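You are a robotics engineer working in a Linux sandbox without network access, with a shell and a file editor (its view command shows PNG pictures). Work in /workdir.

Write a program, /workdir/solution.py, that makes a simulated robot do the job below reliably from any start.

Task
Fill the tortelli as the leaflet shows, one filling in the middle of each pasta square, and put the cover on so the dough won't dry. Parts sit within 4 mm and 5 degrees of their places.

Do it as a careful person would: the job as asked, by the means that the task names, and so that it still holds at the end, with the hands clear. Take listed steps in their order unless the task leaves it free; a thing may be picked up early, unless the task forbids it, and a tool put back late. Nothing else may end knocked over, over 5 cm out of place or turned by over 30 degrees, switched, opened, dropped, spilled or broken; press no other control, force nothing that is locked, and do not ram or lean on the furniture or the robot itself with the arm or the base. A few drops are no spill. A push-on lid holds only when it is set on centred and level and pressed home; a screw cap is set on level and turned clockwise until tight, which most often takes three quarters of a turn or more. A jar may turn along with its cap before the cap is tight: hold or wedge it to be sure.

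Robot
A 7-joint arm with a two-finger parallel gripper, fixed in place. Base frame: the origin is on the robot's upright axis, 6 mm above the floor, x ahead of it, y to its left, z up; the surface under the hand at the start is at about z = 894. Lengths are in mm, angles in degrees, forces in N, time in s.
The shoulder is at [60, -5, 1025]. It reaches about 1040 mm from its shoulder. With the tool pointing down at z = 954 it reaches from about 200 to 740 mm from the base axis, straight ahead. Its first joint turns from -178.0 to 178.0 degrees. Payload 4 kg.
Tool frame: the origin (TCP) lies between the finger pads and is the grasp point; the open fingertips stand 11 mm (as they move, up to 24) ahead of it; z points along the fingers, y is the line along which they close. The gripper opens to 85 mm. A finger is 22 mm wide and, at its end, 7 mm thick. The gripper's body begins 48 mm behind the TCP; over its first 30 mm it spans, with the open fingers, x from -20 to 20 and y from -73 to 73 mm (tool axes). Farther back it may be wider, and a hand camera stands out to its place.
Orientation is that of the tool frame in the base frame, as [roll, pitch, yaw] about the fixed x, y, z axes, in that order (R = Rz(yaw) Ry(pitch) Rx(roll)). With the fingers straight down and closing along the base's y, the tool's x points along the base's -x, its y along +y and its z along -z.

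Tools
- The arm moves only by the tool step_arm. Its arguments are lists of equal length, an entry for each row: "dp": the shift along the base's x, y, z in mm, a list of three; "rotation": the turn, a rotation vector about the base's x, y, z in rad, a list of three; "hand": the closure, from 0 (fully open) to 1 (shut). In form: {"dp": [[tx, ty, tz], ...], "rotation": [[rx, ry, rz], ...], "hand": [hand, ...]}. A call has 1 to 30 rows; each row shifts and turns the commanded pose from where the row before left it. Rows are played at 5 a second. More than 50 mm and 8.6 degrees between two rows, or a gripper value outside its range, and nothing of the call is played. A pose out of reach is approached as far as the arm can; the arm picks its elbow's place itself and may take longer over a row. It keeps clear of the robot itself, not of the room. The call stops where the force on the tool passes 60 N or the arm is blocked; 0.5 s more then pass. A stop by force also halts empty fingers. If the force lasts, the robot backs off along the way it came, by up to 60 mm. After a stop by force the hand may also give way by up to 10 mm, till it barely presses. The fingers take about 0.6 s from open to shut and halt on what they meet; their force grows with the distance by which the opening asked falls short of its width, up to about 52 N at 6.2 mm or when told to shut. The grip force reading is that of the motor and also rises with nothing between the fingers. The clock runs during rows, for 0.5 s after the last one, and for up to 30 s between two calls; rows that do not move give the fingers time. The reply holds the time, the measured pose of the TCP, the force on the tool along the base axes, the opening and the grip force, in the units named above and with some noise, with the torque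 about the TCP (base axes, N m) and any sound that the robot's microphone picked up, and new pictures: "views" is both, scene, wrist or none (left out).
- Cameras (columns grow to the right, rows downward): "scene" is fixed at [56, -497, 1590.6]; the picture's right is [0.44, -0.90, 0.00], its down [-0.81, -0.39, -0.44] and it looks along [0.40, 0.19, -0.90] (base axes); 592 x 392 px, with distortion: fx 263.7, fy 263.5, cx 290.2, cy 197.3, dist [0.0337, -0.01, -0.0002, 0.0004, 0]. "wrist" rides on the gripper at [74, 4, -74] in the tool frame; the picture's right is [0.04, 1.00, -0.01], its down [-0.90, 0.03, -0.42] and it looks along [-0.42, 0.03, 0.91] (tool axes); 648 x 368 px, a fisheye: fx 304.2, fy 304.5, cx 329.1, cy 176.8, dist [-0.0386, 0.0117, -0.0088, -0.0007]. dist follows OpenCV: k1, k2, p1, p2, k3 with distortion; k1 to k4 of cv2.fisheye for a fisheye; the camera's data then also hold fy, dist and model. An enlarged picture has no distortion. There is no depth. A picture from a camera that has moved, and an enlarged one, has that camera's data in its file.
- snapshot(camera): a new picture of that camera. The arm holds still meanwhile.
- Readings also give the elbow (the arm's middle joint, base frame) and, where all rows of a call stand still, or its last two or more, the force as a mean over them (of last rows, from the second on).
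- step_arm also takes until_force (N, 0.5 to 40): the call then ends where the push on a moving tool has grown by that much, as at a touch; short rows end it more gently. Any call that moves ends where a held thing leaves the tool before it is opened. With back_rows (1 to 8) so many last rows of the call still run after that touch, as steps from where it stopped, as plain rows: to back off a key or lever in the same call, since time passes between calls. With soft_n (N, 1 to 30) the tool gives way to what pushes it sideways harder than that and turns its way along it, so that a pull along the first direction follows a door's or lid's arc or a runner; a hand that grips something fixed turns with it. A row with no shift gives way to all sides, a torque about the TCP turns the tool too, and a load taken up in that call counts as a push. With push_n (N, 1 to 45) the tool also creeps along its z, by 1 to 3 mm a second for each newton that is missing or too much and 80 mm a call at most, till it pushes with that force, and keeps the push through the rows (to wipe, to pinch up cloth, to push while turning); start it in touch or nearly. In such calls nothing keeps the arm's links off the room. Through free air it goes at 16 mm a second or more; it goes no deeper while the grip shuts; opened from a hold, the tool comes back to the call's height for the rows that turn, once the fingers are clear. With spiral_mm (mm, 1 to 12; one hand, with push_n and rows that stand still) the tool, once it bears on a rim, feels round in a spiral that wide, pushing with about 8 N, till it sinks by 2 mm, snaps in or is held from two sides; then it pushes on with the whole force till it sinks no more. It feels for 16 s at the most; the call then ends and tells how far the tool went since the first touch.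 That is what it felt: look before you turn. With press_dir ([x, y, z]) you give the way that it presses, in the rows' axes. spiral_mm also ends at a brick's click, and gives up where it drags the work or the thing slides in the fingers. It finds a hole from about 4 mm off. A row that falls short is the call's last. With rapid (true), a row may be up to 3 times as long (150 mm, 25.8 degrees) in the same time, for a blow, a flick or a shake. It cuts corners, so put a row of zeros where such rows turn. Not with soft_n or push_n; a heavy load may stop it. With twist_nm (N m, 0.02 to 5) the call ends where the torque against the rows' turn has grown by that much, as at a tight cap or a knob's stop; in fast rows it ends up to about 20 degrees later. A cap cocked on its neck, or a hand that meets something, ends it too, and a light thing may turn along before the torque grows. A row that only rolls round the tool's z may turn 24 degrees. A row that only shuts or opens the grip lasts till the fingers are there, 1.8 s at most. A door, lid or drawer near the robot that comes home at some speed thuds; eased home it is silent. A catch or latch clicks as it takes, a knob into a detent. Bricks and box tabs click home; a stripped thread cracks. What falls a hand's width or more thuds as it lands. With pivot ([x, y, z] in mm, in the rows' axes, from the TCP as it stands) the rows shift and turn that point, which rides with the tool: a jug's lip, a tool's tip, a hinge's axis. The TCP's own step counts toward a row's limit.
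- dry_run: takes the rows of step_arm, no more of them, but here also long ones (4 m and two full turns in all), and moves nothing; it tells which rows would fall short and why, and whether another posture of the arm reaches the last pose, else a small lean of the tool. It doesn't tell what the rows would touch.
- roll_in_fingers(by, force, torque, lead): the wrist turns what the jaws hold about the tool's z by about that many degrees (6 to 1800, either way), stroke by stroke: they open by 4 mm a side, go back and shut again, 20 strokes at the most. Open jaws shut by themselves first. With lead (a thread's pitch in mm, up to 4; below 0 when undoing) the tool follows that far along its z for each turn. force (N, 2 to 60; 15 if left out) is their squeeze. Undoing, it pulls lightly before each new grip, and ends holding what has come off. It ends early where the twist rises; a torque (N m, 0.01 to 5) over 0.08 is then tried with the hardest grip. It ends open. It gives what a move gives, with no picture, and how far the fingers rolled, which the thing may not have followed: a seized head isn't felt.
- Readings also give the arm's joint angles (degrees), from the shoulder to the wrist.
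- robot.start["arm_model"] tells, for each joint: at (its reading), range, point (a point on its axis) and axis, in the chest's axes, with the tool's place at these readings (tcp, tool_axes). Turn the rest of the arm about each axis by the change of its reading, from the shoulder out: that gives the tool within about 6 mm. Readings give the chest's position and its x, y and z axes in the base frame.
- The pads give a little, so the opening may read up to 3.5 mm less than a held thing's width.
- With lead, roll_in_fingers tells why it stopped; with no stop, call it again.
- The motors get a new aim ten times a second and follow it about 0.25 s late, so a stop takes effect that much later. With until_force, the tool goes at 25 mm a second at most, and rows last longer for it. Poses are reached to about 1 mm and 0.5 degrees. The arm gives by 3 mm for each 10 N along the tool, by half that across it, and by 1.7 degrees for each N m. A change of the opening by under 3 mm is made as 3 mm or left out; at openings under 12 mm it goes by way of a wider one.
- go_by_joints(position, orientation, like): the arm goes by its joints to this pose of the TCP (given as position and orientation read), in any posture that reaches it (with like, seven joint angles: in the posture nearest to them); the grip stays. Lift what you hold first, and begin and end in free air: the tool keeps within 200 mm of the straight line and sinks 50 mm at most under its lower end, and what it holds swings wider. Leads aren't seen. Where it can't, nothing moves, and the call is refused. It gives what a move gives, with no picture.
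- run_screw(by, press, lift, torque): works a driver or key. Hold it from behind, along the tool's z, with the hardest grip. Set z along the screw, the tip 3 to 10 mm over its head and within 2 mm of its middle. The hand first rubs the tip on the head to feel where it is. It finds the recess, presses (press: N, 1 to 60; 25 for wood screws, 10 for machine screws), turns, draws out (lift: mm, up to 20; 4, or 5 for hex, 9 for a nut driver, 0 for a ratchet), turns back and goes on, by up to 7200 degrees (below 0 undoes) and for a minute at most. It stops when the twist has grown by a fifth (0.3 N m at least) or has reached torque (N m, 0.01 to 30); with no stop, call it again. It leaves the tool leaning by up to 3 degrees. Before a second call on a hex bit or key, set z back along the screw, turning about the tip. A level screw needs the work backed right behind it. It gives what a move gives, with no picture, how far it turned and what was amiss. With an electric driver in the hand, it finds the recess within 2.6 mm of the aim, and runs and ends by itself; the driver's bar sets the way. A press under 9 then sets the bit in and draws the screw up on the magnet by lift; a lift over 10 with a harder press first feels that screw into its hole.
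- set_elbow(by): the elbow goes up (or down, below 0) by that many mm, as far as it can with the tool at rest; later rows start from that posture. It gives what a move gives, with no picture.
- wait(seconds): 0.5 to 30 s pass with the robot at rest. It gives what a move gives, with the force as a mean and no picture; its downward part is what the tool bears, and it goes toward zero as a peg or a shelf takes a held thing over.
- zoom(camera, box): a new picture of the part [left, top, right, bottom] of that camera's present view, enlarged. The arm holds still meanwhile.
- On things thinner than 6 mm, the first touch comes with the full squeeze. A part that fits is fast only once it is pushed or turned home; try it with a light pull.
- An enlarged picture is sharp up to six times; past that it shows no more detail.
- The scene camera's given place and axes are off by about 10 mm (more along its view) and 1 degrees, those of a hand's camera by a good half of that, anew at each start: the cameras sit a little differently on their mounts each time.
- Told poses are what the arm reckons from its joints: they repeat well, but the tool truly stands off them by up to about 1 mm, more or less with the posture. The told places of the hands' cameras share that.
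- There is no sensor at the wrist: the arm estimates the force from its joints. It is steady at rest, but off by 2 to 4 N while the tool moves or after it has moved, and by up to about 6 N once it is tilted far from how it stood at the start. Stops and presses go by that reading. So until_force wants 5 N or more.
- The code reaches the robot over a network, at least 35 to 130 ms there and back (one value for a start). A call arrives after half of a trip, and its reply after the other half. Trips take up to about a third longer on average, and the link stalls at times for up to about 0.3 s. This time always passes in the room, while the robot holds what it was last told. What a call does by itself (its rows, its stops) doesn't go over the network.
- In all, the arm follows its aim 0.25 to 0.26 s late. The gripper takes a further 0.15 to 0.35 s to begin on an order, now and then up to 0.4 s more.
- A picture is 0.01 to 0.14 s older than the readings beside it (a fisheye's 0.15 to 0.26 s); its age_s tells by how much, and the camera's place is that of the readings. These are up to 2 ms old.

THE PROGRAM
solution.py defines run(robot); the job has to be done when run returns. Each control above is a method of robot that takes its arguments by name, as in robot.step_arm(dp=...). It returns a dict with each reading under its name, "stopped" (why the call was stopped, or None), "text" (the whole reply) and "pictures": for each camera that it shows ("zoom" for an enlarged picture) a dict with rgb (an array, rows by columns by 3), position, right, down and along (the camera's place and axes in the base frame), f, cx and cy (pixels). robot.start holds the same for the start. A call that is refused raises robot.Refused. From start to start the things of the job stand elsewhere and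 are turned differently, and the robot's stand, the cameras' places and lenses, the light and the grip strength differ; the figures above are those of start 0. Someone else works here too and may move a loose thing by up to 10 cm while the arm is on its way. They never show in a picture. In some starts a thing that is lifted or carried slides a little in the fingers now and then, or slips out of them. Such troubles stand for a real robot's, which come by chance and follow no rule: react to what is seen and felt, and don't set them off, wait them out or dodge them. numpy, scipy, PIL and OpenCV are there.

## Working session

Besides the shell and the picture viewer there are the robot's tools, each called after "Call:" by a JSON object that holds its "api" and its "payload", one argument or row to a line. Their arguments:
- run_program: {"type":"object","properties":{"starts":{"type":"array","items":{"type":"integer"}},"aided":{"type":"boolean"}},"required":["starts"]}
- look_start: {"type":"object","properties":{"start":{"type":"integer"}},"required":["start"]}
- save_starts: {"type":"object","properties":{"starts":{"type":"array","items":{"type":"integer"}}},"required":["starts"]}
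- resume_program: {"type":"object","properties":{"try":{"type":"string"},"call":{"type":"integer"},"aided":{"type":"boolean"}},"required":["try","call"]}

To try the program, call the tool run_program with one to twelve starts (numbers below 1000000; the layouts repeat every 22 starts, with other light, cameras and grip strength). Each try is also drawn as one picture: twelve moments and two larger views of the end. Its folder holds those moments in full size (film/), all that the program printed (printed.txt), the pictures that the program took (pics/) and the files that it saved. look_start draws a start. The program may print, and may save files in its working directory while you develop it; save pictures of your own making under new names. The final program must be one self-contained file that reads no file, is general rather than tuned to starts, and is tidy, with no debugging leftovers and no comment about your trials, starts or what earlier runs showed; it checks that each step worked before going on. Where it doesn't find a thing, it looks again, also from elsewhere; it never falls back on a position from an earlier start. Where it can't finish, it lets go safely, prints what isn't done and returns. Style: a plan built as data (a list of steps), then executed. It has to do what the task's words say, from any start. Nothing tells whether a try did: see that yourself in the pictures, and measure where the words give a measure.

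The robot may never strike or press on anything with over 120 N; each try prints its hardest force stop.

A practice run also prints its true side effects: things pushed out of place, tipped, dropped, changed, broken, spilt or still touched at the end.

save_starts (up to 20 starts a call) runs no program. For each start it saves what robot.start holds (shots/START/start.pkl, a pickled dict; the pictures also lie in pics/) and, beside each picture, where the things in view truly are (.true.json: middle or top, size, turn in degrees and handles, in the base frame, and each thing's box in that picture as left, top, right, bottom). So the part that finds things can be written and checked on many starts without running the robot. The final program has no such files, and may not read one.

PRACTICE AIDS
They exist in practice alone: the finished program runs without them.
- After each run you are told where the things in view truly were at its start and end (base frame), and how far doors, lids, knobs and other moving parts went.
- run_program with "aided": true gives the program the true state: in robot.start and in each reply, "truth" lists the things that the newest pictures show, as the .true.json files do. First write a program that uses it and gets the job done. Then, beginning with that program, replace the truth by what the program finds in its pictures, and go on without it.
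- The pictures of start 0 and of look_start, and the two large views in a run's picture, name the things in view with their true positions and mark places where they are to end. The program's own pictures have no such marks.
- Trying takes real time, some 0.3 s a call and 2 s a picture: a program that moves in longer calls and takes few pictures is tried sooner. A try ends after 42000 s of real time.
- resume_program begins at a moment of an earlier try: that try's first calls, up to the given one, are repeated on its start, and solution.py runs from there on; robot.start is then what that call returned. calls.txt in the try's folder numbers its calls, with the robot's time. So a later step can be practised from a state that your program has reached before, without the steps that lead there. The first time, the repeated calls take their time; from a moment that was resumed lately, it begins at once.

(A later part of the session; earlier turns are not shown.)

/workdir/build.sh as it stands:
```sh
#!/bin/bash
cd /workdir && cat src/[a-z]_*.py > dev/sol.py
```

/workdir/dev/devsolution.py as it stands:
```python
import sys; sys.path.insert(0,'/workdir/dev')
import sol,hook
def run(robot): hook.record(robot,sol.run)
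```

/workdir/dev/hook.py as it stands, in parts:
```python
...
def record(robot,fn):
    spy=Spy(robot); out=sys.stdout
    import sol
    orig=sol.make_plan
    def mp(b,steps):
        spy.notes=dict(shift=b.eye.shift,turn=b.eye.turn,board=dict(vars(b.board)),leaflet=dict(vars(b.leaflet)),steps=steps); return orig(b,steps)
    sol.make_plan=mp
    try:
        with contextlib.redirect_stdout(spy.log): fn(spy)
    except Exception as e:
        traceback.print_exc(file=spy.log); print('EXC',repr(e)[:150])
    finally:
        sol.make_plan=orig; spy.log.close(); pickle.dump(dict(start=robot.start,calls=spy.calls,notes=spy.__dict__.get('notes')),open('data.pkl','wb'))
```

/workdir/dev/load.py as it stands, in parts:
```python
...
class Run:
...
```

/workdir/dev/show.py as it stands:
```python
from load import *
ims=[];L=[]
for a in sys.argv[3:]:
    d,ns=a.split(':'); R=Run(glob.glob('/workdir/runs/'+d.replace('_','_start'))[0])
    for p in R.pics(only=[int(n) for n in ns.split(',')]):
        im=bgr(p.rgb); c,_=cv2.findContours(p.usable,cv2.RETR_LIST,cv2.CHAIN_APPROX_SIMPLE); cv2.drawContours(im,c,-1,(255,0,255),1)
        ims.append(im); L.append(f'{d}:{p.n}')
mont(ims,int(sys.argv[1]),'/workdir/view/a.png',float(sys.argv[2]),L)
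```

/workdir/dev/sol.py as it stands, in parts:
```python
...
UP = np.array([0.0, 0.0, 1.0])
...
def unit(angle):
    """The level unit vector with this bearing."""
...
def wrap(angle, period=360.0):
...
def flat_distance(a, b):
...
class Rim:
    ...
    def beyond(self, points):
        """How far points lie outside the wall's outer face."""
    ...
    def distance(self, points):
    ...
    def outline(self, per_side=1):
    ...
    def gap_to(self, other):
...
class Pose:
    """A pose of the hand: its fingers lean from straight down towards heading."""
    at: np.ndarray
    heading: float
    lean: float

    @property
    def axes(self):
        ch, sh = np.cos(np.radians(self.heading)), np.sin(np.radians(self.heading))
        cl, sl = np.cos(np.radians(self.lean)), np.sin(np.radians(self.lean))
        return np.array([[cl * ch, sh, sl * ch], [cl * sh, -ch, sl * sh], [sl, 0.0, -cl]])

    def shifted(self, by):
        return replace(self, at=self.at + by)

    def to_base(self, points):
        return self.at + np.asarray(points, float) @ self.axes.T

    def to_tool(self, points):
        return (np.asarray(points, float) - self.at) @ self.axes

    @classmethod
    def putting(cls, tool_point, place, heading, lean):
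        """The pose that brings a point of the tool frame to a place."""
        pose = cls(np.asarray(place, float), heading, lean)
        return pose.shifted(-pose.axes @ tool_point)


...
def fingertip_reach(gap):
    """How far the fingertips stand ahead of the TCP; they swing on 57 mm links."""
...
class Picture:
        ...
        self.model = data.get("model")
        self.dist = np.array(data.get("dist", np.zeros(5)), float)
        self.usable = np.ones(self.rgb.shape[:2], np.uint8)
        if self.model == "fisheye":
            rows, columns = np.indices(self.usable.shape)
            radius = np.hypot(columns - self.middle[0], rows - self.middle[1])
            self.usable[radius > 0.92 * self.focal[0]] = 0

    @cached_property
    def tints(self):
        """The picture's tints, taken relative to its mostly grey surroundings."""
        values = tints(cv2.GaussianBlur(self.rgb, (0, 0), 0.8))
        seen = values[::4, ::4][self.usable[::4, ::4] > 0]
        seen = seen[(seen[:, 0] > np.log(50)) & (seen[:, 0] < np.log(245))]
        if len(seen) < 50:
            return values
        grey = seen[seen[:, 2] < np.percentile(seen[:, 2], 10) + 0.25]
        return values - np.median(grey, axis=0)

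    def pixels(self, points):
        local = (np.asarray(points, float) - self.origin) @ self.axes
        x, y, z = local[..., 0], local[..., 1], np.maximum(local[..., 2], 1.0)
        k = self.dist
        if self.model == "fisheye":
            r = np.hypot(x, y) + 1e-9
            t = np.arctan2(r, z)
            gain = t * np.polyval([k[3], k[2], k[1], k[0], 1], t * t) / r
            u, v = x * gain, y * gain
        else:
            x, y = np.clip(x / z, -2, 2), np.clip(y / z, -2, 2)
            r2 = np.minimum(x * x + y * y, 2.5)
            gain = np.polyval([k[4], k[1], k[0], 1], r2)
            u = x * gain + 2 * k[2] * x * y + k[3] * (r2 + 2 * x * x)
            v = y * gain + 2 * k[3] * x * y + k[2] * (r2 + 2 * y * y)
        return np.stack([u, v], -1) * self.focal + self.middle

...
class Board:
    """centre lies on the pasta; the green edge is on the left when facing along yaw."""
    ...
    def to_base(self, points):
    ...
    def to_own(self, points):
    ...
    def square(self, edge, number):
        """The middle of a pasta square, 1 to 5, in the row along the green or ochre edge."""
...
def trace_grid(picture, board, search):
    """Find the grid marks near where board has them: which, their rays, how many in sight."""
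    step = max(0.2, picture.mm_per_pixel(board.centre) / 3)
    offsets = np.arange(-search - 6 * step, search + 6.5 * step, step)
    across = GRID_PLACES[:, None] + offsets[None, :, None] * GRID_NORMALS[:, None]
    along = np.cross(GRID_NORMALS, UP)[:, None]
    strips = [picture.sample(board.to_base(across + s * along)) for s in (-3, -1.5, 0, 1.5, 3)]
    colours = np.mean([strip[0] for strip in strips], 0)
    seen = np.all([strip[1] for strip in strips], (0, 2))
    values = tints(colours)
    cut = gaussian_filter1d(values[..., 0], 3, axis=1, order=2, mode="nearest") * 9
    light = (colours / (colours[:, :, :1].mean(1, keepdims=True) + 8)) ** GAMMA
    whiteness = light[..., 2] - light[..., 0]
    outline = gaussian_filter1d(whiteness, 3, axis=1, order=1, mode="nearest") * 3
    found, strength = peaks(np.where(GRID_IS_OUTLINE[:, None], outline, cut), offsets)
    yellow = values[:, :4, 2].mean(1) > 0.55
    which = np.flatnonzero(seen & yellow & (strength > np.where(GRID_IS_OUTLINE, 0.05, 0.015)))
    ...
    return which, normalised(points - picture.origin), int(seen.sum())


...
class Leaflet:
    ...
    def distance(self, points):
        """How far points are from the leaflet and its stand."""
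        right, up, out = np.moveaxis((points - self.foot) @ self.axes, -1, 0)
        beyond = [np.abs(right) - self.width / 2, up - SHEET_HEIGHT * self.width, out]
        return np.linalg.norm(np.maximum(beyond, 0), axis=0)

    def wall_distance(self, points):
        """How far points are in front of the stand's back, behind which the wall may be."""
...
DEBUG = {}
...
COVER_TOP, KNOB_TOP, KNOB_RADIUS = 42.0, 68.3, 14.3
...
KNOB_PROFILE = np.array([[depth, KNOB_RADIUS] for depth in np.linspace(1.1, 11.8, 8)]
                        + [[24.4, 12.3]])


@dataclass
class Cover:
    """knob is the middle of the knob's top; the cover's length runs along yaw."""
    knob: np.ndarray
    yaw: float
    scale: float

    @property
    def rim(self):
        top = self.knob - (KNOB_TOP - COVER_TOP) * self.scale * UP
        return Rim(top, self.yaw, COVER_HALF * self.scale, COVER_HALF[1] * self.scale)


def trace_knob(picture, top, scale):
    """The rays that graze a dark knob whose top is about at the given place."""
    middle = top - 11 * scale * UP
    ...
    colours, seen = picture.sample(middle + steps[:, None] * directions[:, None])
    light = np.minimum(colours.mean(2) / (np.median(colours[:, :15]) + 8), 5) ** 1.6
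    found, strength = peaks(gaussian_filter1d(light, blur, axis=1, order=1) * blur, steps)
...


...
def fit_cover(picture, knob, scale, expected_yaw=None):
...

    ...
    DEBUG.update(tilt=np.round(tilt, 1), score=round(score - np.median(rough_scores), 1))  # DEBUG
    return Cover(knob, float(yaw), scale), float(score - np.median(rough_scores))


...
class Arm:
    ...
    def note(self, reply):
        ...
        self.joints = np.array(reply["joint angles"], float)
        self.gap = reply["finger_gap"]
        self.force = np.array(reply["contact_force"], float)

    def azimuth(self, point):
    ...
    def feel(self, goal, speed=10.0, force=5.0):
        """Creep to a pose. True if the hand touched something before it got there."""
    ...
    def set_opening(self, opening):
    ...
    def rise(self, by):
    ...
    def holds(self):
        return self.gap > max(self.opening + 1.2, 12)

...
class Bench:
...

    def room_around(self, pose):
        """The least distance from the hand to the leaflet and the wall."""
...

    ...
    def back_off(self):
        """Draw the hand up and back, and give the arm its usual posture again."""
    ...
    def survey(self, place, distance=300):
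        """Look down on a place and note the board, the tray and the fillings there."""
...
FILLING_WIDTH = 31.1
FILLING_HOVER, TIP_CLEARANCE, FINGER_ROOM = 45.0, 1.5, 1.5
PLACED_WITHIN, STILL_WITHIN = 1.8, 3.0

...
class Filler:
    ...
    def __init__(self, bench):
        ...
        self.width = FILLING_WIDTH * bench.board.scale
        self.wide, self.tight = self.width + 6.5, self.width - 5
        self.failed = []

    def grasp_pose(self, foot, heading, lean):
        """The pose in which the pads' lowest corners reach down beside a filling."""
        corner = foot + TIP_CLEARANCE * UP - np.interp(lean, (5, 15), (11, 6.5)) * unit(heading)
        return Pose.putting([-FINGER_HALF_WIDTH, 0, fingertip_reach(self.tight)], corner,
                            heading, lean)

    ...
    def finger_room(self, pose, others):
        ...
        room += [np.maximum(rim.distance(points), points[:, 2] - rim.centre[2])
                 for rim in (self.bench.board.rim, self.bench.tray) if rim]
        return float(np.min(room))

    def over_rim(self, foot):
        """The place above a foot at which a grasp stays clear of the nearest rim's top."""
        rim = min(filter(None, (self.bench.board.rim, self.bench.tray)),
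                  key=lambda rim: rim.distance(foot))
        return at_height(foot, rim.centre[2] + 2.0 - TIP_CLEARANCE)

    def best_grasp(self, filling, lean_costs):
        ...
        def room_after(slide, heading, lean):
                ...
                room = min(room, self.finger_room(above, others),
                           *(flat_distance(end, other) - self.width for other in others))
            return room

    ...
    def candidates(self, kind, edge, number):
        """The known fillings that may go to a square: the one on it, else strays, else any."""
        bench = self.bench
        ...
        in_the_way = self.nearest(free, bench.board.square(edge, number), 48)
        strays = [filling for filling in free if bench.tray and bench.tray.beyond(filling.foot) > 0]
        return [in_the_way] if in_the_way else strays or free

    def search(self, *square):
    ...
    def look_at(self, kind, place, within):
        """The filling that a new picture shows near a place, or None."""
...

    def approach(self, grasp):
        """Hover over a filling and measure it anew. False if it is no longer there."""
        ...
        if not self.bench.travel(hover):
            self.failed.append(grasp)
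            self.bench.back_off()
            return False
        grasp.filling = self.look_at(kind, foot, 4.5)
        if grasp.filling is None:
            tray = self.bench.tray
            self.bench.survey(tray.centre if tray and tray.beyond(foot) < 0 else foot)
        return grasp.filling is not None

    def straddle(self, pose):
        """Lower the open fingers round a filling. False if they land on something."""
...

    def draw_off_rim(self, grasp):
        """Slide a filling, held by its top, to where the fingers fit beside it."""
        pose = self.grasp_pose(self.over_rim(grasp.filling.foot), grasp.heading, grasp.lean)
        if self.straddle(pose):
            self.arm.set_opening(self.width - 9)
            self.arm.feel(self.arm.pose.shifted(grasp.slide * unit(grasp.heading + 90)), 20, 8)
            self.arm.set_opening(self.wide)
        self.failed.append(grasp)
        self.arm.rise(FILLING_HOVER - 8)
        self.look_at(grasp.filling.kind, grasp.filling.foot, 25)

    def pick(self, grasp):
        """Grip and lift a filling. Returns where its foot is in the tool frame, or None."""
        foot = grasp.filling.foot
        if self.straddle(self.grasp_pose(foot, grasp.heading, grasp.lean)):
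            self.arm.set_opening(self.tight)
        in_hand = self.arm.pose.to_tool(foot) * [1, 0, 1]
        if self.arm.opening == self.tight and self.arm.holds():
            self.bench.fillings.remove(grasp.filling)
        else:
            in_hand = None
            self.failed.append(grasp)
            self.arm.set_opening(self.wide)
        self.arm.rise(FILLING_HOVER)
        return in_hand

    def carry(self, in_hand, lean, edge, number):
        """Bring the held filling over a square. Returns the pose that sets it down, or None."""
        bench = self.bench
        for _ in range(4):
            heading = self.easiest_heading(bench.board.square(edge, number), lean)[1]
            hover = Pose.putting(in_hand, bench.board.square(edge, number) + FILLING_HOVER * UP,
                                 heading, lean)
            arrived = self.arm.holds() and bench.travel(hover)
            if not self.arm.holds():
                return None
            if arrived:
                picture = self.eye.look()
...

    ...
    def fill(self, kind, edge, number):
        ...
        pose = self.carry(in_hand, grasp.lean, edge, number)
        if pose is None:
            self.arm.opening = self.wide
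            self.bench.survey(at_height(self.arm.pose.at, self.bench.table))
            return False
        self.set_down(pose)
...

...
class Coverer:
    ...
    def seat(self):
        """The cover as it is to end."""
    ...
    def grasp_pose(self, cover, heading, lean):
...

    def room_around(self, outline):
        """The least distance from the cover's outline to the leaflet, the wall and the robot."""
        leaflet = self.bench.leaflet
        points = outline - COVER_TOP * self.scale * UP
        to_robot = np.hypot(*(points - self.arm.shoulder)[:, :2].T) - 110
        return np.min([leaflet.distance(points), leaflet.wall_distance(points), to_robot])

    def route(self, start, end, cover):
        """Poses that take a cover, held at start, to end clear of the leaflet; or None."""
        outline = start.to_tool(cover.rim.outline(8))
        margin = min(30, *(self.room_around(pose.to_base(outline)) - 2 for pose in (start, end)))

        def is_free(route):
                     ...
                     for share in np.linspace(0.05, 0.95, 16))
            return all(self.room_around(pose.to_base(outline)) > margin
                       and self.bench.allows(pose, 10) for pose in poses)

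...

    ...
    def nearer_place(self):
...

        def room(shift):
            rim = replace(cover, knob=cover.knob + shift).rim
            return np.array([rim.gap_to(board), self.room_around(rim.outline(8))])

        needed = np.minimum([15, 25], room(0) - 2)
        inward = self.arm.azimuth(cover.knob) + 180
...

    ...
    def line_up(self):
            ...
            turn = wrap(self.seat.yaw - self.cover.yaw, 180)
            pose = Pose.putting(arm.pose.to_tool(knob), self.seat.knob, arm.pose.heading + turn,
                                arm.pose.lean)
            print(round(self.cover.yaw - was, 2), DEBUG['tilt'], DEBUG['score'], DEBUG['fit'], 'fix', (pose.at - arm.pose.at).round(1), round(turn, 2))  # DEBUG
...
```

```bash
cd /workdir && cat > dev/ed.py <<'E'
def sub(name,*pairs):
    import glob
    p=glob.glob(f'/workdir/src/{name}_*.py')[0]; s=open(p).read()
    for a,b in zip(pairs[::2],pairs[1::2]):
        assert s.count(a)==1,(p,s.count(a),a[:70]); s=s.replace(a,b)
    open(p,'w').write(s)
def cut(name,start,end,new):
    import glob
    p=glob.glob(f'/workdir/src/{name}_*.py')[0]; s=open(p).read()
    assert s.count(start)==1,(p,s.count(start),start); i=s.index(start); j=s.index(end,i+1) if end else len(s)
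    open(p,'w').write(s[:i]+new+s[j:])
E
cd dev && python - <<'E'
from ed import *
cut('b','    @cached_property\n    def tints','    def pixels','''    @cached_property
    def cast(self):
        """The tints of the picture's mostly grey surroundings."""
        seen = tints(cv2.blur(self.rgb, (3, 3))[::4, ::4][self.usable[::4, ::4] > 0])
        seen = seen[(seen[:, 0] > np.log(50)) & (seen[:, 0] < np.log(245))]
        if len(seen) < 50:
            return np.zeros(3, np.float32)
        return np.median(seen[seen[:, 2] < np.percentile(seen[:, 2], 10) + 0.25], axis=0)

    @cached_property
    def tints(self):
        return tints(cv2.GaussianBlur(self.rgb, (0, 0), 0.8)) - self.cast

''')
sub('c','    values = tints(colours)\n    cut','    values = tints(colours) - picture.cast\n    cut')
sub('d','''"""How far points are from the leaflet and its stand."""''','''"""How far points are from the leaflet and its stand; below 0 inside."""''',
 'return np.linalg.norm(np.maximum(beyond, 0), axis=0)','return np.linalg.norm(np.maximum(beyond, 0), axis=0) + np.minimum(np.max(beyond, 0), 0)')
sub('f','''    """knob is the middle of the knob's top; the cover's length runs along yaw."""
    knob: np.ndarray
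    yaw: float
    scale: float
''','''    """knob is the middle of the knob's top; the cover's length runs along yaw."""
    knob: np.ndarray
    yaw: float
    scale: float
    tilt: tuple = (0.0, 0.0)

    @property
    def levelled_knob(self):
        """Where the knob would be if the cover were set level about the middle of its foot."""
        upright = KNOB_TOP * self.scale * UP
        turn = Rotation.from_euler("xyz", [*self.tilt, self.yaw], degrees=True)
        return self.knob - turn.apply(upright) + upright
''','return Cover(knob, float(yaw), scale), float','return Cover(knob, float(yaw), scale, tuple(tilt)), float',
 '5) ** 1.6','5) ** KNOB_EDGE_GAMMA','''                        + [[24.4, 12.3]])
''','''                        + [[24.4, 12.3]])
# The power of the brightness at which a blurred edge of the knob is steepest in its true place.
KNOB_EDGE_GAMMA = 1.6
''')
sub('g','''        self.gap = reply["finger_gap"]
        self.force = np.array(reply["contact_force"], float)
''','''        self.gap, self.grip_force = reply["finger_gap"], reply["grip_force"]
''','return self.gap > max(self.opening + 1.2, 12)','return self.grip_force > IDLE_GRIP_FORCE and self.gap > 12',
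'''                      float)
''','''                      float)
IDLE_GRIP_FORCE = 0.4
''')
cut('j','    def room_around','    def route','''    def room_around(self, outline):
        """The distances from the cover's outline to the leaflet, the wall and the robot."""
        leaflet = self.bench.leaflet
        points = outline - COVER_TOP * self.scale * UP
        to_robot = np.hypot(*(points - self.arm.shoulder)[:, :2].T) - 110
        return np.min([leaflet.distance(points), leaflet.wall_distance(points), to_robot], axis=1)

''')
sub('j','''        outline = start.to_tool(cover.rim.outline(8))
        margin = min(30, *(self.room_around(pose.to_base(outline)) - 2 for pose in (start, end)))
''','''        outline = start.to_tool(cover.rim.outline(20))
        margins = np.min([self.room_around(pose.to_base(outline)) - 2 for pose in (start, end)],
                         axis=0, initial=30)
''','all(self.room_around(pose.to_base(outline)) > margin\n','all((self.room_around(pose.to_base(outline)) > margins).all()\n',
'np.array([rim.gap_to(board), self.room_around(rim.outline(8))])','np.array([rim.gap_to(board), *self.room_around(rim.outline(20))])',
'np.minimum([15, 25], room(0) - 2)','np.minimum([15, 25, 25, 25], room(0) - 2)',
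'''            pose = Pose.putting(arm.pose.to_tool(knob), self.seat.knob, arm.pose.heading + turn,
                                arm.pose.lean)''','''            pose = Pose.putting(arm.pose.to_tool(self.cover.levelled_knob), self.seat.knob,
                                arm.pose.heading + turn, arm.pose.lean)''')

sub('i','45.0, 1.5, 1.5\n','''45.0, 2.5, 1.5
# A firm grip crushes a filling, so the jaws try one small squeeze after another until it is felt.
SQUEEZES, FELT_FORCE = np.arange(1.1, 4.8, 0.5), 1.1
''','self.wide, self.tight = self.width + 6.5, self.width - 5','self.wide = self.width + 6.5',
'fingertip_reach(self.tight)','fingertip_reach(self.width)',
'''                 for rim in (self.bench.board.rim, self.bench.tray) if rim]''','''                 for rim in self.bench.rims]''',
'''        rim = min(filter(None, (self.bench.board.rim, self.bench.tray)),
                  key=lambda rim: rim.distance(foot))''','''        rim = min(self.bench.rims, key=lambda rim: rim.distance(foot))''',
'''                           *(flat_distance(end, other) - self.width for other in others))
''','''                           *(flat_distance(end, other) - self.width for other in others),
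                           *(rim.distance(end) - self.width / 2 + 3 for rim in self.bench.rims))
''',
'''        """The known fillings that may go to a square: the one on it, else strays, else any."""''',
'''        """The known fillings that may go to a square; those astray on the board come first."""''',
'''        strays = [filling for filling in free if bench.tray and bench.tray.beyond(filling.foot) > 0]
        return [in_the_way] if in_the_way else strays or free
''','''        groups = [[filling for filling in free if rim.beyond(filling.foot) < 0]
                  for rim in bench.rims]
        return [in_the_way] if in_the_way else next(filter(None, groups), free)
''',
'''            self.failed.append(grasp)
            self.bench.back_off()
            return False
        grasp.filling = self.look_at(kind, foot, 4.5)
        if grasp.filling is None:
            tray = self.bench.tray
            self.bench.survey(tray.centre if tray and tray.beyond(foot) < 0 else foot)
        return grasp.filling is not None
''','''            self.failed.append(grasp)
            self.bench.fillings.remove(grasp.filling)
            self.bench.back_off()
            return False
        grasp.filling = self.look_at(kind, foot, 4.5)
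        if grasp.filling is None:
            self.look_around(foot)
        return grasp.filling is not None
''','''    def approach(self, grasp):''','''    def look_around(self, place):
        tray = self.bench.tray
        self.bench.survey(tray.centre if tray and tray.beyond(place) < 0 else place)

    def approach(self, grasp):''')
cut('i','    def draw_off_rim','    def carry','''    def draw_off_rim(self, grasp):
        """Nudge a filling, by its top, to where the fingers fit beside it."""
        foot, way = grasp.filling.foot, np.sign(grasp.slide) * unit(grasp.heading + 90)
        if self.straddle(self.grasp_pose(self.over_rim(foot), grasp.heading, grasp.lean)):
            self.arm.set_opening(self.width)
            self.arm.feel(self.arm.pose.shifted((abs(grasp.slide) + 2) * way), 20, 6)
            self.arm.set_opening(self.wide)
        self.failed.append(grasp)
        self.arm.rise(FILLING_HOVER)
        self.look_around(foot)

    def grip(self):
        """Close the jaws until they just feel a thing. True if it is as wide as a filling."""
        for squeeze in SQUEEZES:
            self.arm.set_opening(self.width - squeeze)
            if self.arm.grip_force > FELT_FORCE:
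                print('GRIP', round(squeeze, 1), round(self.arm.gap - self.arm.opening, 1), self.arm.grip_force)  # DEBUG
                return self.arm.gap < self.width + 1
            self.arm.set_opening(self.wide)
        return False

    def pick(self, grasp):
        """Grip and lift a filling. Returns where its foot is in the tool frame, or None."""
        foot = grasp.filling.foot
        if self.straddle(self.grasp_pose(foot, grasp.heading, grasp.lean)) and self.grip():
            in_hand = self.arm.pose.to_tool(foot) * [1, 0, 1]
            self.bench.fillings.remove(grasp.filling)
            self.arm.rise(FILLING_HOVER)
            return in_hand
        print('NO GRIP')  # DEBUG
        self.failed.append(grasp)
        self.arm.set_opening(self.wide)
        self.arm.rise(FILLING_HOVER)
        self.look_around(foot)
        return None

''')
sub('i','''        if pose is None:
            self.arm.opening = self.wide
''','''        if pose is None:
            print('LOST', self.arm.grip_force)  # DEBUG
            self.arm.opening = self.wide
''')
sub('h','''    def room_around(self, pose):''','''    @property
    def rims(self):
        return [self.board.rim, self.tray] if self.tray else [self.board.rim]

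    def room_around(self, pose):''')
E
cd .. && ./build.sh && cp dev/devsolution.py solution.py && cat > dev/ev.py <<'E'
"""Evaluate aided runs from the last truth seen of each thing."""
from load import *
import re,collections
def ev(path):
    R=Run(path); first={}; last={}; F=None
    for r in [R.start]+[c['reply'] for c in R.calls]:
        if not r.get('pictures'): continue
        for t in r.get('truth') or []:
            if 'frozen' not in t['name']: first.setdefault(t['name'],t); last[t['name']]=t
        f=[t for t in r.get('truth') or [] if 'frozen' in t['name']]
        if len(f)==10: F=f
    log=open(path+'/log.txt').read(); P=[l for l in log.splitlines() if not re.match(r'\d+ ',l)]
    cnt=collections.Counter(' '.join(l.split()[:2]) if l.startswith('NO') else l.split()[0] for l in P if l.strip())
    o=f"{R.start_no}(L{R.start_no%22}) n{len(R.calls)} "+' '.join(f'{k}:{cnt[k]}' for k in('GRASP','PLACED','NO GRIP','LOST','KNOB','SEAT','TROUBLE','REFUSED') if cnt[k])+f" left:{log.count('left the tool')}"
    if F and R.notes:
        B=last['lined tortelli board']; b=Board(np.array(B['centre']),B['yaw'],B['size'][0]/390); C=last['clear pasta cover']
        e=[min(flat_distance(t['centre'],b.square(edge,n)) for t in F if kind in t['name']) for kind,edge in R.notes['steps'] for n in range(1,6)]
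        o+=f" | fill {max(e):.1f} tilt {max(t['tilt'] for t in F)} cover {b.to_own(C['centre'])[:2].round().astype(int)} {wrap(C['yaw']-B['yaw'],180):.0f}d z{C['foot_top_z'][0]-B['foot_top_z'][0]:.0f} t{C['tilt']}"
        for k in first:
            d,a=flat_distance(first[k]['centre'],last[k]['centre']),wrap(first[k]['yaw']-last[k]['yaw'])
            if 'cover' not in k and (d>3 or abs(a)>2): o+=f" MOVED {k.split()[-1]} {d:.0f} {a:.0f}"
    print(o,'|',P[-1][:5] if P[-1].startswith('Done') else P[-1][:90])
for path in sorted(glob.glob(f'/workdir/runs/{sys.argv[1]}_start*')): ev(path)
E
python - <<'E'
import re
s=open('/workdir/dev/hook.py').read()
s=s.replace("        with contextlib.redirect_stdout(spy.log): fn(spy)\n","        with contextlib.redirect_stdout(spy.log): fn(spy)\n        spy.snapshot(camera='scene'); spy.snapshot(camera='wrist')\n")
open('/workdir/dev/hook.py','w').write(s)
E
cd dev && python ev.py 013
```

```text
34(L12) n203 GRASP:11 PLACED:10 KNOB:1 SEAT:1 left:1 | fill 2.6 tilt 0 cover [ 0 -1] 0d z6 t0 | Done:
44(L0) n407 GRASP:19 PLACED:8 KNOB:4 SEAT:2 TROUBLE:8 left:1 | fill 205.5 tilt 0 cover [1 0] 0d z6 t0 MOVED board 259 1 MOVED leaflet 226 -7 MOVED tray 339 0 | Not done: a chickpea filling on square 2 along the ochre edge (the filling or its square i
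45(L1) n645 GRASP:82 PLACED:3 KNOB:3 SEAT:1 TROUBLE:4 left:2 | fill 340.4 tilt 0 cover [-1  0] 0d z6 t0 | Not done: a chickpea filling on square 1 along the ochre edge (it didn't work out).
51(L7) n388 GRASP:13 PLACED:12 KNOB:10 SEAT:9 left:0 | fill 2.5 tilt 0 cover [0 0] 0d z6 t0 MOVED nut 100 -1 MOVED leaflet 160 14 | Done:
```

Call:
{"api": "run_program", "payload": {
  "starts": [44,45,47,51],
  "aided": true
}}

```text
start 44: the program ran to its end; ended at 347 s after 248 calls; force stops 0; side effects: none; picture: runs/022_start44/film.png
truly, at the start (base frame, mm): lined tortelli board middle [478.0, -361.0, 901.0], turned -125.0 degrees; frozen chickpea filling middle [750.0, -200.0, 910.0], turned 166.0 degrees; frozen chickpea filling middle [757.0, -91.0, 910.0], turned -119.0 degrees; frozen chickpea filling middle [631.0, -90.0, 910.0], turned -33.0 degrees; frozen chickpea filling middle [583.0, -43.0, 910.0], turned -136.0 degrees; frozen chickpea filling middle [791.0, -126.0, 910.0], turned -14.0 degrees; frozen spinach filling middle [645.0, -27.0, 910.0], turned 171.0 degrees; frozen spinach filling middle [668.0, -116.0, 910.0], turned 93.0 degrees; frozen spinach filling middle [698.0, -61.0, 910.0], turned -46.0 degrees; frozen spinach filling middle [610.0, 10.0, 910.0], turned 173.0 degrees; frozen spinach filling middle [694.0, -166.0, 910.0], turned -48.0 degrees; clear pasta cover middle [257.0, -647.0, 928.0], turned -31.0 degrees
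truly, at the end (base frame, mm): lined tortelli board middle [478.0, -361.0, 901.0], turned -125.0 degrees; frozen chickpea filling middle [488.0, -286.0, 913.0], turned 139.0 degrees; frozen chickpea filling middle [410.0, -396.0, 913.0], turned 165.0 degrees; frozen chickpea filling middle [528.0, -229.0, 913.0], turned -50.0 degrees; frozen chickpea filling middle [449.0, -339.0, 913.0], turned -174.0 degrees; frozen chickpea filling middle [371.0, -452.0, 913.0], turned -60.0 degrees; frozen spinach filling middle [506.0, -380.0, 913.0], turned 113.0 degrees; frozen spinach filling middle [465.0, -436.0, 913.0], turned 57.0 degrees; frozen spinach filling middle [426.0, -491.0, 913.0], turned -95.0 degrees; frozen spinach filling middle [544.0, -324.0, 913.0], turned 173.0 degrees; frozen spinach filling middle [585.0, -269.0, 913.0], turned -121.0 degrees; clear pasta cover middle [476.0, -362.0, 939.0], turned 54.0 degrees; tortelli leaflet middle [657.0, -528.0, 1019.0], turned -138.0 degrees

start 45: the program ran to its end; ended at 2090 s after 1369 calls; force stops 0; side effects: tt chickpea broken; picture: runs/022_start45/film.png
truly, at the start (base frame, mm): lined tortelli board middle [582.0, -128.0, 906.0], turned 2.0 degrees; frozen chickpea filling middle [573.0, 233.0, 914.0], turned -134.0 degrees; frozen chickpea filling middle [548.0, 185.0, 914.0], turned 118.0 degrees; frozen chickpea filling middle [584.0, 158.0, 914.0], turned 110.0 degrees; frozen chickpea filling middle [639.0, 236.0, 914.0], turned 38.0 degrees; frozen chickpea filling middle [520.0, 152.0, 914.0], turned -57.0 degrees; frozen spinach filling middle [468.0, 149.0, 914.0], turned 72.0 degrees; frozen spinach filling middle [709.0, 220.0, 914.0], turned -49.0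 degrees; frozen spinach filling middle [717.0, 153.0, 914.0], turned 83.0 degrees; frozen spinach filling middle [635.0, 169.0, 914.0], turned 77.0 degrees; frozen spinach filling middle [477.0, 222.0, 914.0], turned -142.0 degrees; clear pasta cover middle [696.0, -452.0, 932.0], turned 5.0 degrees; filling tray middle [589.0, 182.0, 905.0], turned -84.0 degrees
truly, at the end (base frame, mm): lined tortelli board middle [582.0, -128.0, 906.0], turned 2.0 degrees; frozen chickpea filling middle [518.0, -162.0, 917.0], turned 113.0 degrees; frozen chickpea filling middle [583.0, -161.0, 917.0], turned 80.0 degrees; frozen chickpea filling middle [713.0, -156.0, 917.0], turned 80.0 degrees; frozen chickpea filling middle [649.0, -159.0, 917.0], turned 38.0 degrees; frozen chickpea filling middle [452.0, -166.0, 917.0], turned -53.0 degrees; frozen spinach filling middle [515.0, -98.0, 917.0], turned 38.0 degrees; frozen spinach filling middle [711.0, -90.0, 917.0], turned -76.0 degrees; frozen spinach filling middle [647.0, -93.0, 917.0], turned 66.0 degrees; frozen spinach filling middle [581.0, -95.0, 917.0], turned 50.0 degrees; frozen spinach filling middle [450.0, -100.0, 917.0], turned 110.0 degrees; clear pasta cover middle [582.0, -129.0, 938.0], turned 2.0 degrees; tortelli leaflet middle [930.0, -117.0, 1024.0], turned -83.0 degrees

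start 47: the program ran to its end; ended at 1055 s after 738 calls; force stops 0; side effects: none; picture: runs/022_start47/film.png
truly, at the start (base frame, mm): lined tortelli board middle [569.0, -423.0, 898.0], turned -69.0 degrees; frozen spinach filling middle [489.0, -84.0, 907.0], turned -19.0 degrees; frozen spinach filling middle [497.0, -27.0, 907.0], turned 134.0 degrees; frozen spinach filling middle [554.0, -45.0, 907.0], turned 175.0 degrees; frozen spinach filling middle [729.0, -113.0, 907.0], turned 23.0 degrees; frozen spinach filling middle [699.0, -185.0, 907.0], turned 40.0 degrees; frozen chickpea filling middle [547.0, -102.0, 907.0], turned -119.0 degrees; frozen chickpea filling middle [586.0, -128.0, 907.0], turned 135.0 degrees; frozen chickpea filling middle [623.0, -80.0, 907.0], turned -50.0 degrees; frozen chickpea filling middle [642.0, -148.0, 907.0], turned 152.0 degrees; frozen chickpea filling middle [680.0, -111.0, 907.0], turned -91.0 degrees; clear pasta cover middle [693.0, -746.0, 924.0], turned -6.0 degrees; filling tray middle [606.0, -103.0, 898.0], turned -108.0 degrees
truly, at the end (base frame, mm): lined tortelli board middle [568.0, -422.0, 898.0], turned -69.0 degrees; frozen spinach filling middle [538.0, -434.0, 910.0], turned -51.0 degrees; frozen spinach filling middle [489.0, -311.0, 910.0], turned 117.0 degrees; frozen spinach filling middle [514.0, -372.0, 910.0], turned 151.0 degrees; frozen spinach filling middle [585.0, -558.0, 910.0], turned -14.0 degrees; frozen spinach filling middle [562.0, -496.0, 910.0], turned -68.0 degrees; frozen chickpea filling middle [576.0, -349.0, 910.0], turned -169.0 degrees; frozen chickpea filling middle [599.0, -411.0, 910.0], turned 111.0 degrees; frozen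 chickpea filling middle [622.0, -473.0, 910.0], turned -83.0 degrees; frozen chickpea filling middle [560.0, -262.0, 915.0], turned 84.0 degrees; frozen chickpea filling middle [551.0, -288.0, 910.0], turned -158.0 degrees; clear pasta cover middle [568.0, -422.0, 930.0], turned -70.0 degrees; filling tray middle [606.0, -103.0, 898.0], turned -108.0 degrees; tortelli leaflet middle [835.0, -443.0, 1016.0], turned -91.0 degrees

start 51: the program ran to its end; ended at 336 s after 234 calls; force stops 0; side effects: none; picture: runs/022_start51/film.png
truly, at the start (base frame, mm): lined tortelli board middle [475.0, -385.0, 904.0], turned 152.0 degrees; frozen chickpea filling middle [450.0, -21.0, 912.0], turned -133.0 degrees; frozen chickpea filling middle [548.0, -135.0, 912.0], turned -109.0 degrees; frozen chickpea filling middle [653.0, -171.0, 912.0], turned 37.0 degrees; frozen chickpea filling middle [617.0, -99.0, 912.0], turned 131.0 degrees; frozen chickpea filling middle [437.0, -90.0, 912.0], turned 7.0 degrees; frozen spinach filling middle [570.0, -69.0, 912.0], turned -123.0 degrees; frozen spinach filling middle [485.0, -123.0, 912.0], turned -46.0 degrees; frozen spinach filling middle [526.0, -50.0, 912.0], turned -81.0 degrees; frozen spinach filling middle [606.0, -151.0, 912.0], turned 176.0 degrees; frozen spinach filling middle [667.0, -103.0, 912.0], turned 79.0 degrees; clear pasta cover middle [719.0, -753.0, 931.0], turned -7.0 degrees; black top knob middle [513.0, 78.0, 910.0], turned -112.0 degrees; thumb nut middle [496.0, 199.0, 905.0], turned -128.0 degrees; thumb nut middle [566.0, 127.0, 905.0], turned -127.0 degrees; wooden cross handle middle [633.0, 146.0, 905.0], turned -114.0 degrees
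truly, at the end (base frame, mm): lined tortelli board middle [475.0, -385.0, 904.0], turned 152.0 degrees; frozen chickpea filling middle [429.0, -322.0, 916.0], turned -161.0 degrees; frozen chickpea filling middle [552.0, -386.0, 916.0], turned -132.0 degrees; frozen chickpea filling middle [370.0, -293.0, 916.0], turned 1.0 degrees; frozen chickpea filling middle [611.0, -418.0, 916.0], turned 102.0 degrees; frozen chickpea filling middle [490.0, -354.0, 916.0], turned -20.0 degrees; frozen spinach filling middle [460.0, -415.0, 916.0], turned -162.0 degrees; frozen spinach filling middle [337.0, -352.0, 916.0], turned -87.0 degrees; frozen spinach filling middle [398.0, -384.0, 916.0], turned -123.0 degrees; frozen spinach filling middle [519.0, -447.0, 916.0], turned 148.0 degrees; frozen spinach filling middle [580.0, -479.0, 916.0], turned 46.0 degrees; clear pasta cover middle [476.0, -386.0, 937.0], turned -28.0 degrees; filling tray middle [555.0, -93.0, 902.0], turned -103.0 degrees; tortelli leaflet middle [817.0, -435.0, 1034.0], turned -91.0 degrees
```

```bash
cd /workdir/dev && python ev.py 022
```

```text
44(L0) n248 GRASP:14 PLACED:10 KNOB:1 SEAT:1 left:0 | fill 2.6 tilt 0 cover [ 2 -1] -1d z6 t1 | Done:
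45(L1) n1369 GRASP:28 PLACED:10 NO GRIP:5 LOST:2 KNOB:21 TROUBLE:1 left:1 | fill 1.1 tilt 0 cover [ 0 -1] 0d z6 t0 | Not done: the cover on the board (it didn't work out).
47(L3) n738 GRASP:12 PLACED:9 KNOB:14 SEAT:6 TROUBLE:4 left:2 | fill 64.7 tilt 36 cover [0 0] -1d z6 t0 | Not done: a chickpea filling on square 1 along the green edge (no filling of that kind is 
51(L7) n234 GRASP:10 PLACED:10 KNOB:2 SEAT:1 left:0 | fill 2.3 tilt 0 cover [-1  0] 0d z6 t0 MOVED nut 100 -1 | Done:
```

```bash
cd /workdir && cat > dev/lg.sh <<'E'
#!/bin/bash
# lg.sh 022_45 [from to] : prints with call numbers; with range also the calls
f=/workdir/runs/${1/_/_start}/log.txt
if [ -z "$2" ]; then awk '/^[0-9]+ /{n=$1; next} {print n": "$0}' $f; else awk -v a=$2 -v b=$3 '/^[0-9]+ /{n=$1+0} n>=a&&n<=b' $f; fi | sed -E 's/np\.(True_|float64|False_)//g; s/ q\[[^]]*\]//; s#(execute|put_on|fill)/##g; s#/play##; s/stopped in row//; s/the force on the tool changed.*/FORCE/' | cut -c1-${W:-125}
E
chmod +x dev/lg.sh; dev/lg.sh 022_45 | grep -v HOVER | head -100
```

```text
17: CAL [ 2.1 -5.1 -9.2] [ 0.04 -0.41 -0.57] Board(centre=array([ 582.28475128, -127.97248676,  905.99100931]), yaw=(2.236294
28: GRASP spinach green 5 [709.4 219.1 902.9] 0 5 0 5
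35: GRIP 1.6 0.1 2.1
43: PLACED [-0.5  0.4  0. ]
43: GRASP spinach green 4 [716.6 154.8 902.9] -5 0 0 7
52: GRIP 2.1 -0.1 2.2
60: PLACED [0.8 0.3 0. ]
60: GRASP spinach green 3 [633.4 172.9 902.9] 0 0 0 0
64: GRASP spinach green 3 [633.9 167.8 902.9] 0 0 0 0
69: GRIP 1.1 -0.1 1.3
77: PLACED [0.6 0.4 0. ]
77: GRASP spinach green 2 [466.8 149.2 902.9] 0 0 0 0
86: GRIP 2.1 0.6 2.6
94: PLACED [-0.2  0.3  0. ]
94: GRASP spinach green 1 [474.8 232.5 902.9] -20 0 0 2
98: GRASP spinach green 1 [476.7 221.  902.9] 65 0 0 12
105: GRIP 1.6 0.4 2.4
113: PLACED [0.2 0.5 0. ]
113: GRASP chickpea ochre 5 [583.9 156.7 902.9] 0 0 0 0
118: GRIP 1.1 -0.1 1.9
126: PLACED [-0.9 -0.7  0. ]
126: GRASP chickpea ochre 4 [639.8 235.9 902.9] -95 0 0 10
133: GRIP 1.6 0.4 1.2
134: LOST 0.3
136: GRASP chickpea ochre 4 [636.5 231.5 902.9] -85 0 0 8
141: GRIP 1.1 -0.1 1.4
143: LOST 0.4
145: GRASP chickpea ochre 4 [ 638.  -157.6  906. ] 50 0 0 23
150: GRIP 1.1 -0.1 1.2
158: PLACED [ 0.  -0.9  0. ]
158: GRASP chickpea ochre 3 [547.2 184.4 902.9] 0 0 0 0
165: GRIP 1.6 0.1 1.8
173: PLACED [-0.1 -0.1  0. ]
173: GRASP chickpea ochre 2 [468.7 173.5 902.9] 0 0 0 0
193: NO GRIP
197: GRASP chickpea ochre 2 [573.  232.1 902.9] 70 0 0 12
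206: GRIP 2.1 0.2 2.0
214: PLACED [0.6 1.5 0. ]
214: GRASP chickpea ochre 1 [469.9 182.2 902.9] 0 0 0 0
218: GRASP chickpea ochre 1 [474.1 173.9 902.9] -20 0 0 2
238: NO GRIP
242: GRASP chickpea ochre 1 [473.3 172.8 902.9] 25 0 0 2
262: NO GRIP
266: GRASP chickpea ochre 1 [473.4 174.1 902.9] -45 0 0 4
283: GRIP 4.1 -0.2 1.6
291: PLACED [-2.2  1.2  0. ]
291: GRASP chickpea ochre 1 [ 449.6 -164.9  906. ] 55 0 0 23
295: GRASP chickpea ochre 1 [ 449.7 -165.   906. ] 55 0 0 23
299: GRASP chickpea ochre 1 [ 449.5 -165.1  906. ] 55 0 0 23
303: GRASP chickpea ochre 1 [ 448.8 -165.1  906. ] 55 0 0 23
323: NO GRIP
327: GRASP chickpea ochre 1 [ 449.1 -165.1  906. ] 75 0 0 23
347: NO GRIP
351: GRASP chickpea ochre 1 [ 450.  -166.4  906. ] 35 0 0 23
357: MISFILLED []
368: COVER [ 693.9 -452.6  965.2] 4.3 [-0.1  0.7] 18.9
370: COVER [ 694.9 -452.8  965.2] 4.5 [0. 0.] 31.1
370: KNOB 10 28 -2
378: HAND [-0.2 -0.6 -0.2] 0.05 [0.  0.2] 9.4 (156, 156, 156, , (0.0)) fix [ -0.1   0.  -54.2] 0.06
380: DOWN [ 0.2 -0.2 -0.2] -0.11
418: COVER [ 582.  -128.4  971.6] 3.4 [-1.9 -0.6] 4.4
420: COVER [ 582.5 -128.6  971.9] 1.4 [-0.4  0.3] 4.1
420: KNOB -10 28 2
429: DOWN [ 1.  -0.4  0.2] 0.1
442: COVER [ 695.8 -452.5  965.2] 4.0 [-0.1  1. ] 18.7
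444: COVER [ 697.7 -451.8  965.2] 4.7 [0. 0.] 32.6
448: MISFILLED [('chickpea', 'ochre', 1)]
453: GRASP chickpea ochre 1 [ 450.4 -165.8  906. ] 35 0 0 23
455: KNOB 10 28 -3
463: HAND [-0.6  0.1 -0.8] 0.05 [-0.3  0.4] 9.1 (85, 85, 85, , (0.0)) fix [  1.5   1.3 -54.1] -0.04
465: DOWN [ 0.3 -0.1  3.4] 0.12
466: DOWN [-0.1  0.3  3.5] 0.08
507: COVER [ 583.6 -128.4  975.5] 2.2 [-0.3 -1.5] 3.9
509: COVER [ 584.3 -128.7  975.2] 2.6 [ 1.2 -0.9] 5.8
509: KNOB -10 28 2
518: DOWN [-0.6  0.   0.5] -0.03
531: COVER [ 695.4 -452.1  965.2] 3.9 [-0.1  0.8] 18.6
533: COVER [ 696.6 -451.6  965.2] 4.4 [0. 0.] 29.9
537: MISFILLED [('chickpea', 'ochre', 1)]
586: GRASP chickpea ochre 1 [ 450.2 -165.4  906. ] 30 0 0 23
590: GRASP chickpea ochre 1 [ 449.9 -165.8  906. ] 35 0 0 23
596: MISFILLED [('chickpea', 'ochre', 1)]
601: GRASP chickpea ochre 1 [ 450.  -165.6  906. ] 30 0 0 23
603: KNOB 10 28 -2
611: HAND [ 0.  -0.5 -0.3] 0.05 [0. 0.] 9.7 (86, 86, 86, , (0.0)) fix [  0.4   0.7 -54.9] -0.1
613: DOWN [0.8 0.1 3.7] 0.04
614: DOWN [ 0.2 -0.2  4. ] 0.04
640: COVER [532.7 348.6 965.2] 178.1 [0.  0.1] 2.3
655: COVER [ 583.5 -128.4  975.4] 2.8 [-0.9 -1.6] 4.2
657: COVER [ 583.9 -128.8  974.7] 2.9 [ 1. -1.] 5.0
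657: KNOB -10 28 2
666: DOWN [-0.1 -0.7  0.8] -0.03
679: COVER [ 694.5 -452.6  965.2] 4.1 [-0.1  0.9] 19.1
681: COVER [ 696.3 -451.7  965.2] 4.6 [ 0.  -0.1] 28.5
685: MISFILLED [('chickpea', 'ochre', 1)]
685: KNOB 10 28 -2
693: HAND [ 0.3 -0.6 -0. ] 0.17 [-0.4  0.1] 8.6 (155, 155, 155, , (0.0)) fix [  1.1   0.7 -55.5] -0.67
695: HAND [ 0.1 -0.2  0.1] 0.02 [-0.3  0.1] 9.0 (155, 155, 155, , (0.0)) fix [ -0.6  -0.  -55.2] 0.36
697: DOWN [ 0.4 -0.3 -0.2] 0.03
723: COVER [532.8 348.2 965.2] 174.4 [ 0.4 -0.7] 2.5
```

```bash
cd /workdir && dev/lg.sh 022_45 131 143; dev/lg.sh 022_45 174 193 | cut -d' ' -f1,3- | grep -v 'g36'; W=140 dev/lg.sh 022_45 381 388; cd dev; python tr.py 022_45 128 146 | cut -c1-200; python show.py 2 1.1 022_45:384,386
```

```text
131 pick/grip/set_opening t179.3 p[639.8,236.2,930.0] F[1.7,-1.3,1.4] g29.0 
132 pick/grip/set_opening t180.7 p[639.8,236.2,930.0] F[1.4,-1.1,1.2] g36.8 
133 pick/grip/set_opening t182.1 p[639.8,236.2,930.0] F[1.6,-1.3,1.2] g29.0 
GRIP 1.6 0.4 1.2
134 pick/rise/move t183.5 p[639.4,236.5,975.0] F[-1.0,0.0,-1.9] g29.0 
LOST 0.3
135 view/travel/move t187.1 p[551.7,180.9,1085.8] F[-0.3,-1.5,-0.7] g36.8 
136 survey/zoom
GRASP chickpea ochre 4 [636.5 231.5 902.9] -85 0 0 8
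137 approach/travel/move t191.7 p[636.3,231.2,973.5] F[-0.9,-0.7,-0.4] g37.1 
138 approach/look_at/look
139 pick/straddle/move t193.2 p[637.0,231.6,947.2] F[-0.4,-0.5,0.8] g37.1 
140 pick/straddle/feel t194.6 p[637.5,232.4,929.6] F[0.0,-2.0,1.0] g37.1 
141 pick/grip/set_opening t195.9 p[637.0,232.3,930.3] F[0.0,-1.6,0.6] g29.0 
GRIP 1.1 -0.1 1.4
142 pick/rise/move t197.3 p[637.2,232.2,975.5] F[0.2,-0.3,-1.0] g29.0 
143 carry/travel/move t200.3 p[646.9,-158.3,977.7] F[0.6,0.0,-0.2] g29.0 
LOST 0.4
175
178 t246.5 p[473.4,172.7,929.1] F[0.2,-2.5,1.5] g29.7 
180 t249.2 p[473.4,172.7,929.1] F[0.2,-2.2,1.2] g28.7 
182 t251.8 p[473.4,172.7,929.1] F[0.3,-2.3,1.4] g28.7 
184 t254.8 p[472.6,173.1,929.7] F[1.1,-2.5,0.8] g27.6  2: the held thing left the tool; the commanded p
186 t257.6 p[472.6,173.1,929.7] F[1.0,-2.4,1.0] g26.9 
188 t260.2 p[472.6,173.1,929.7] F[0.9,-2.5,1.0] g26.9 
190 t262.9 p[472.6,173.1,929.7] F[0.9,-2.6,1.2] g25.5 
192 t265.5 p[472.6,173.1,929.7] F[0.9,-2.4,1.0] g25.5 
NO
381 release/set_opening t517.0 p[578.1,-125.7,973.2] F[0.2,-2.8,2.3] g55.3 
382 release/rise/move t519.1 p[577.4,-125.5,1027.8] F[1.1,-1.8,-1.4] g85.0 
383 view/travel/move t522.1 p[478.1,-174.9,1052.8] F[1.1,-0.8,1.4] g85.0 
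384 is_seated/zoom
385 clear_board/locate/set_opening t523.2 p[478.1,-174.7,1052.7] F[1.1,-1.0,1.5] g85.0 
386 locate/back_off/move t524.5 p[455.7,-181.1,1089.1] F[1.4,-2.0,0.5] g85.0 
387 back_off/overlook/swing/turn_joints t529.6 p[542.8,-200.5,1202.1] F[0.4,-2.5,1.6] g85.0 
388 locate/back_off/overlook/rest t530.6 p[542.8,-200.4,1201.5] F[0.9,-2.6,0.9] g85.0 
table err -0.1 scale 0.97 [374.0, 175.0, 14.0] [('filling t', [145.0, 308.0, 12.0], [899.0, 911.0]), ([30.0, 30.0, 22.0], [903.0, 925.0]), ([30.0, 30.0, 22.0], [903.0, 925.0])]
128 [639. 236. 974.] [('kpea fi', 639.0, 236.0, 914.0, 38.0, 0)]
136 [ 552.  181. 1086.] [('kpea fi', 548.0, 185.0, 914.0, 118.0, 0)]
138 [636. 231. 974.] [('kpea fi', 637.0, 233.0, 914.0, 35.0, 0)]
145 [ 542. -149. 1086.] []
```

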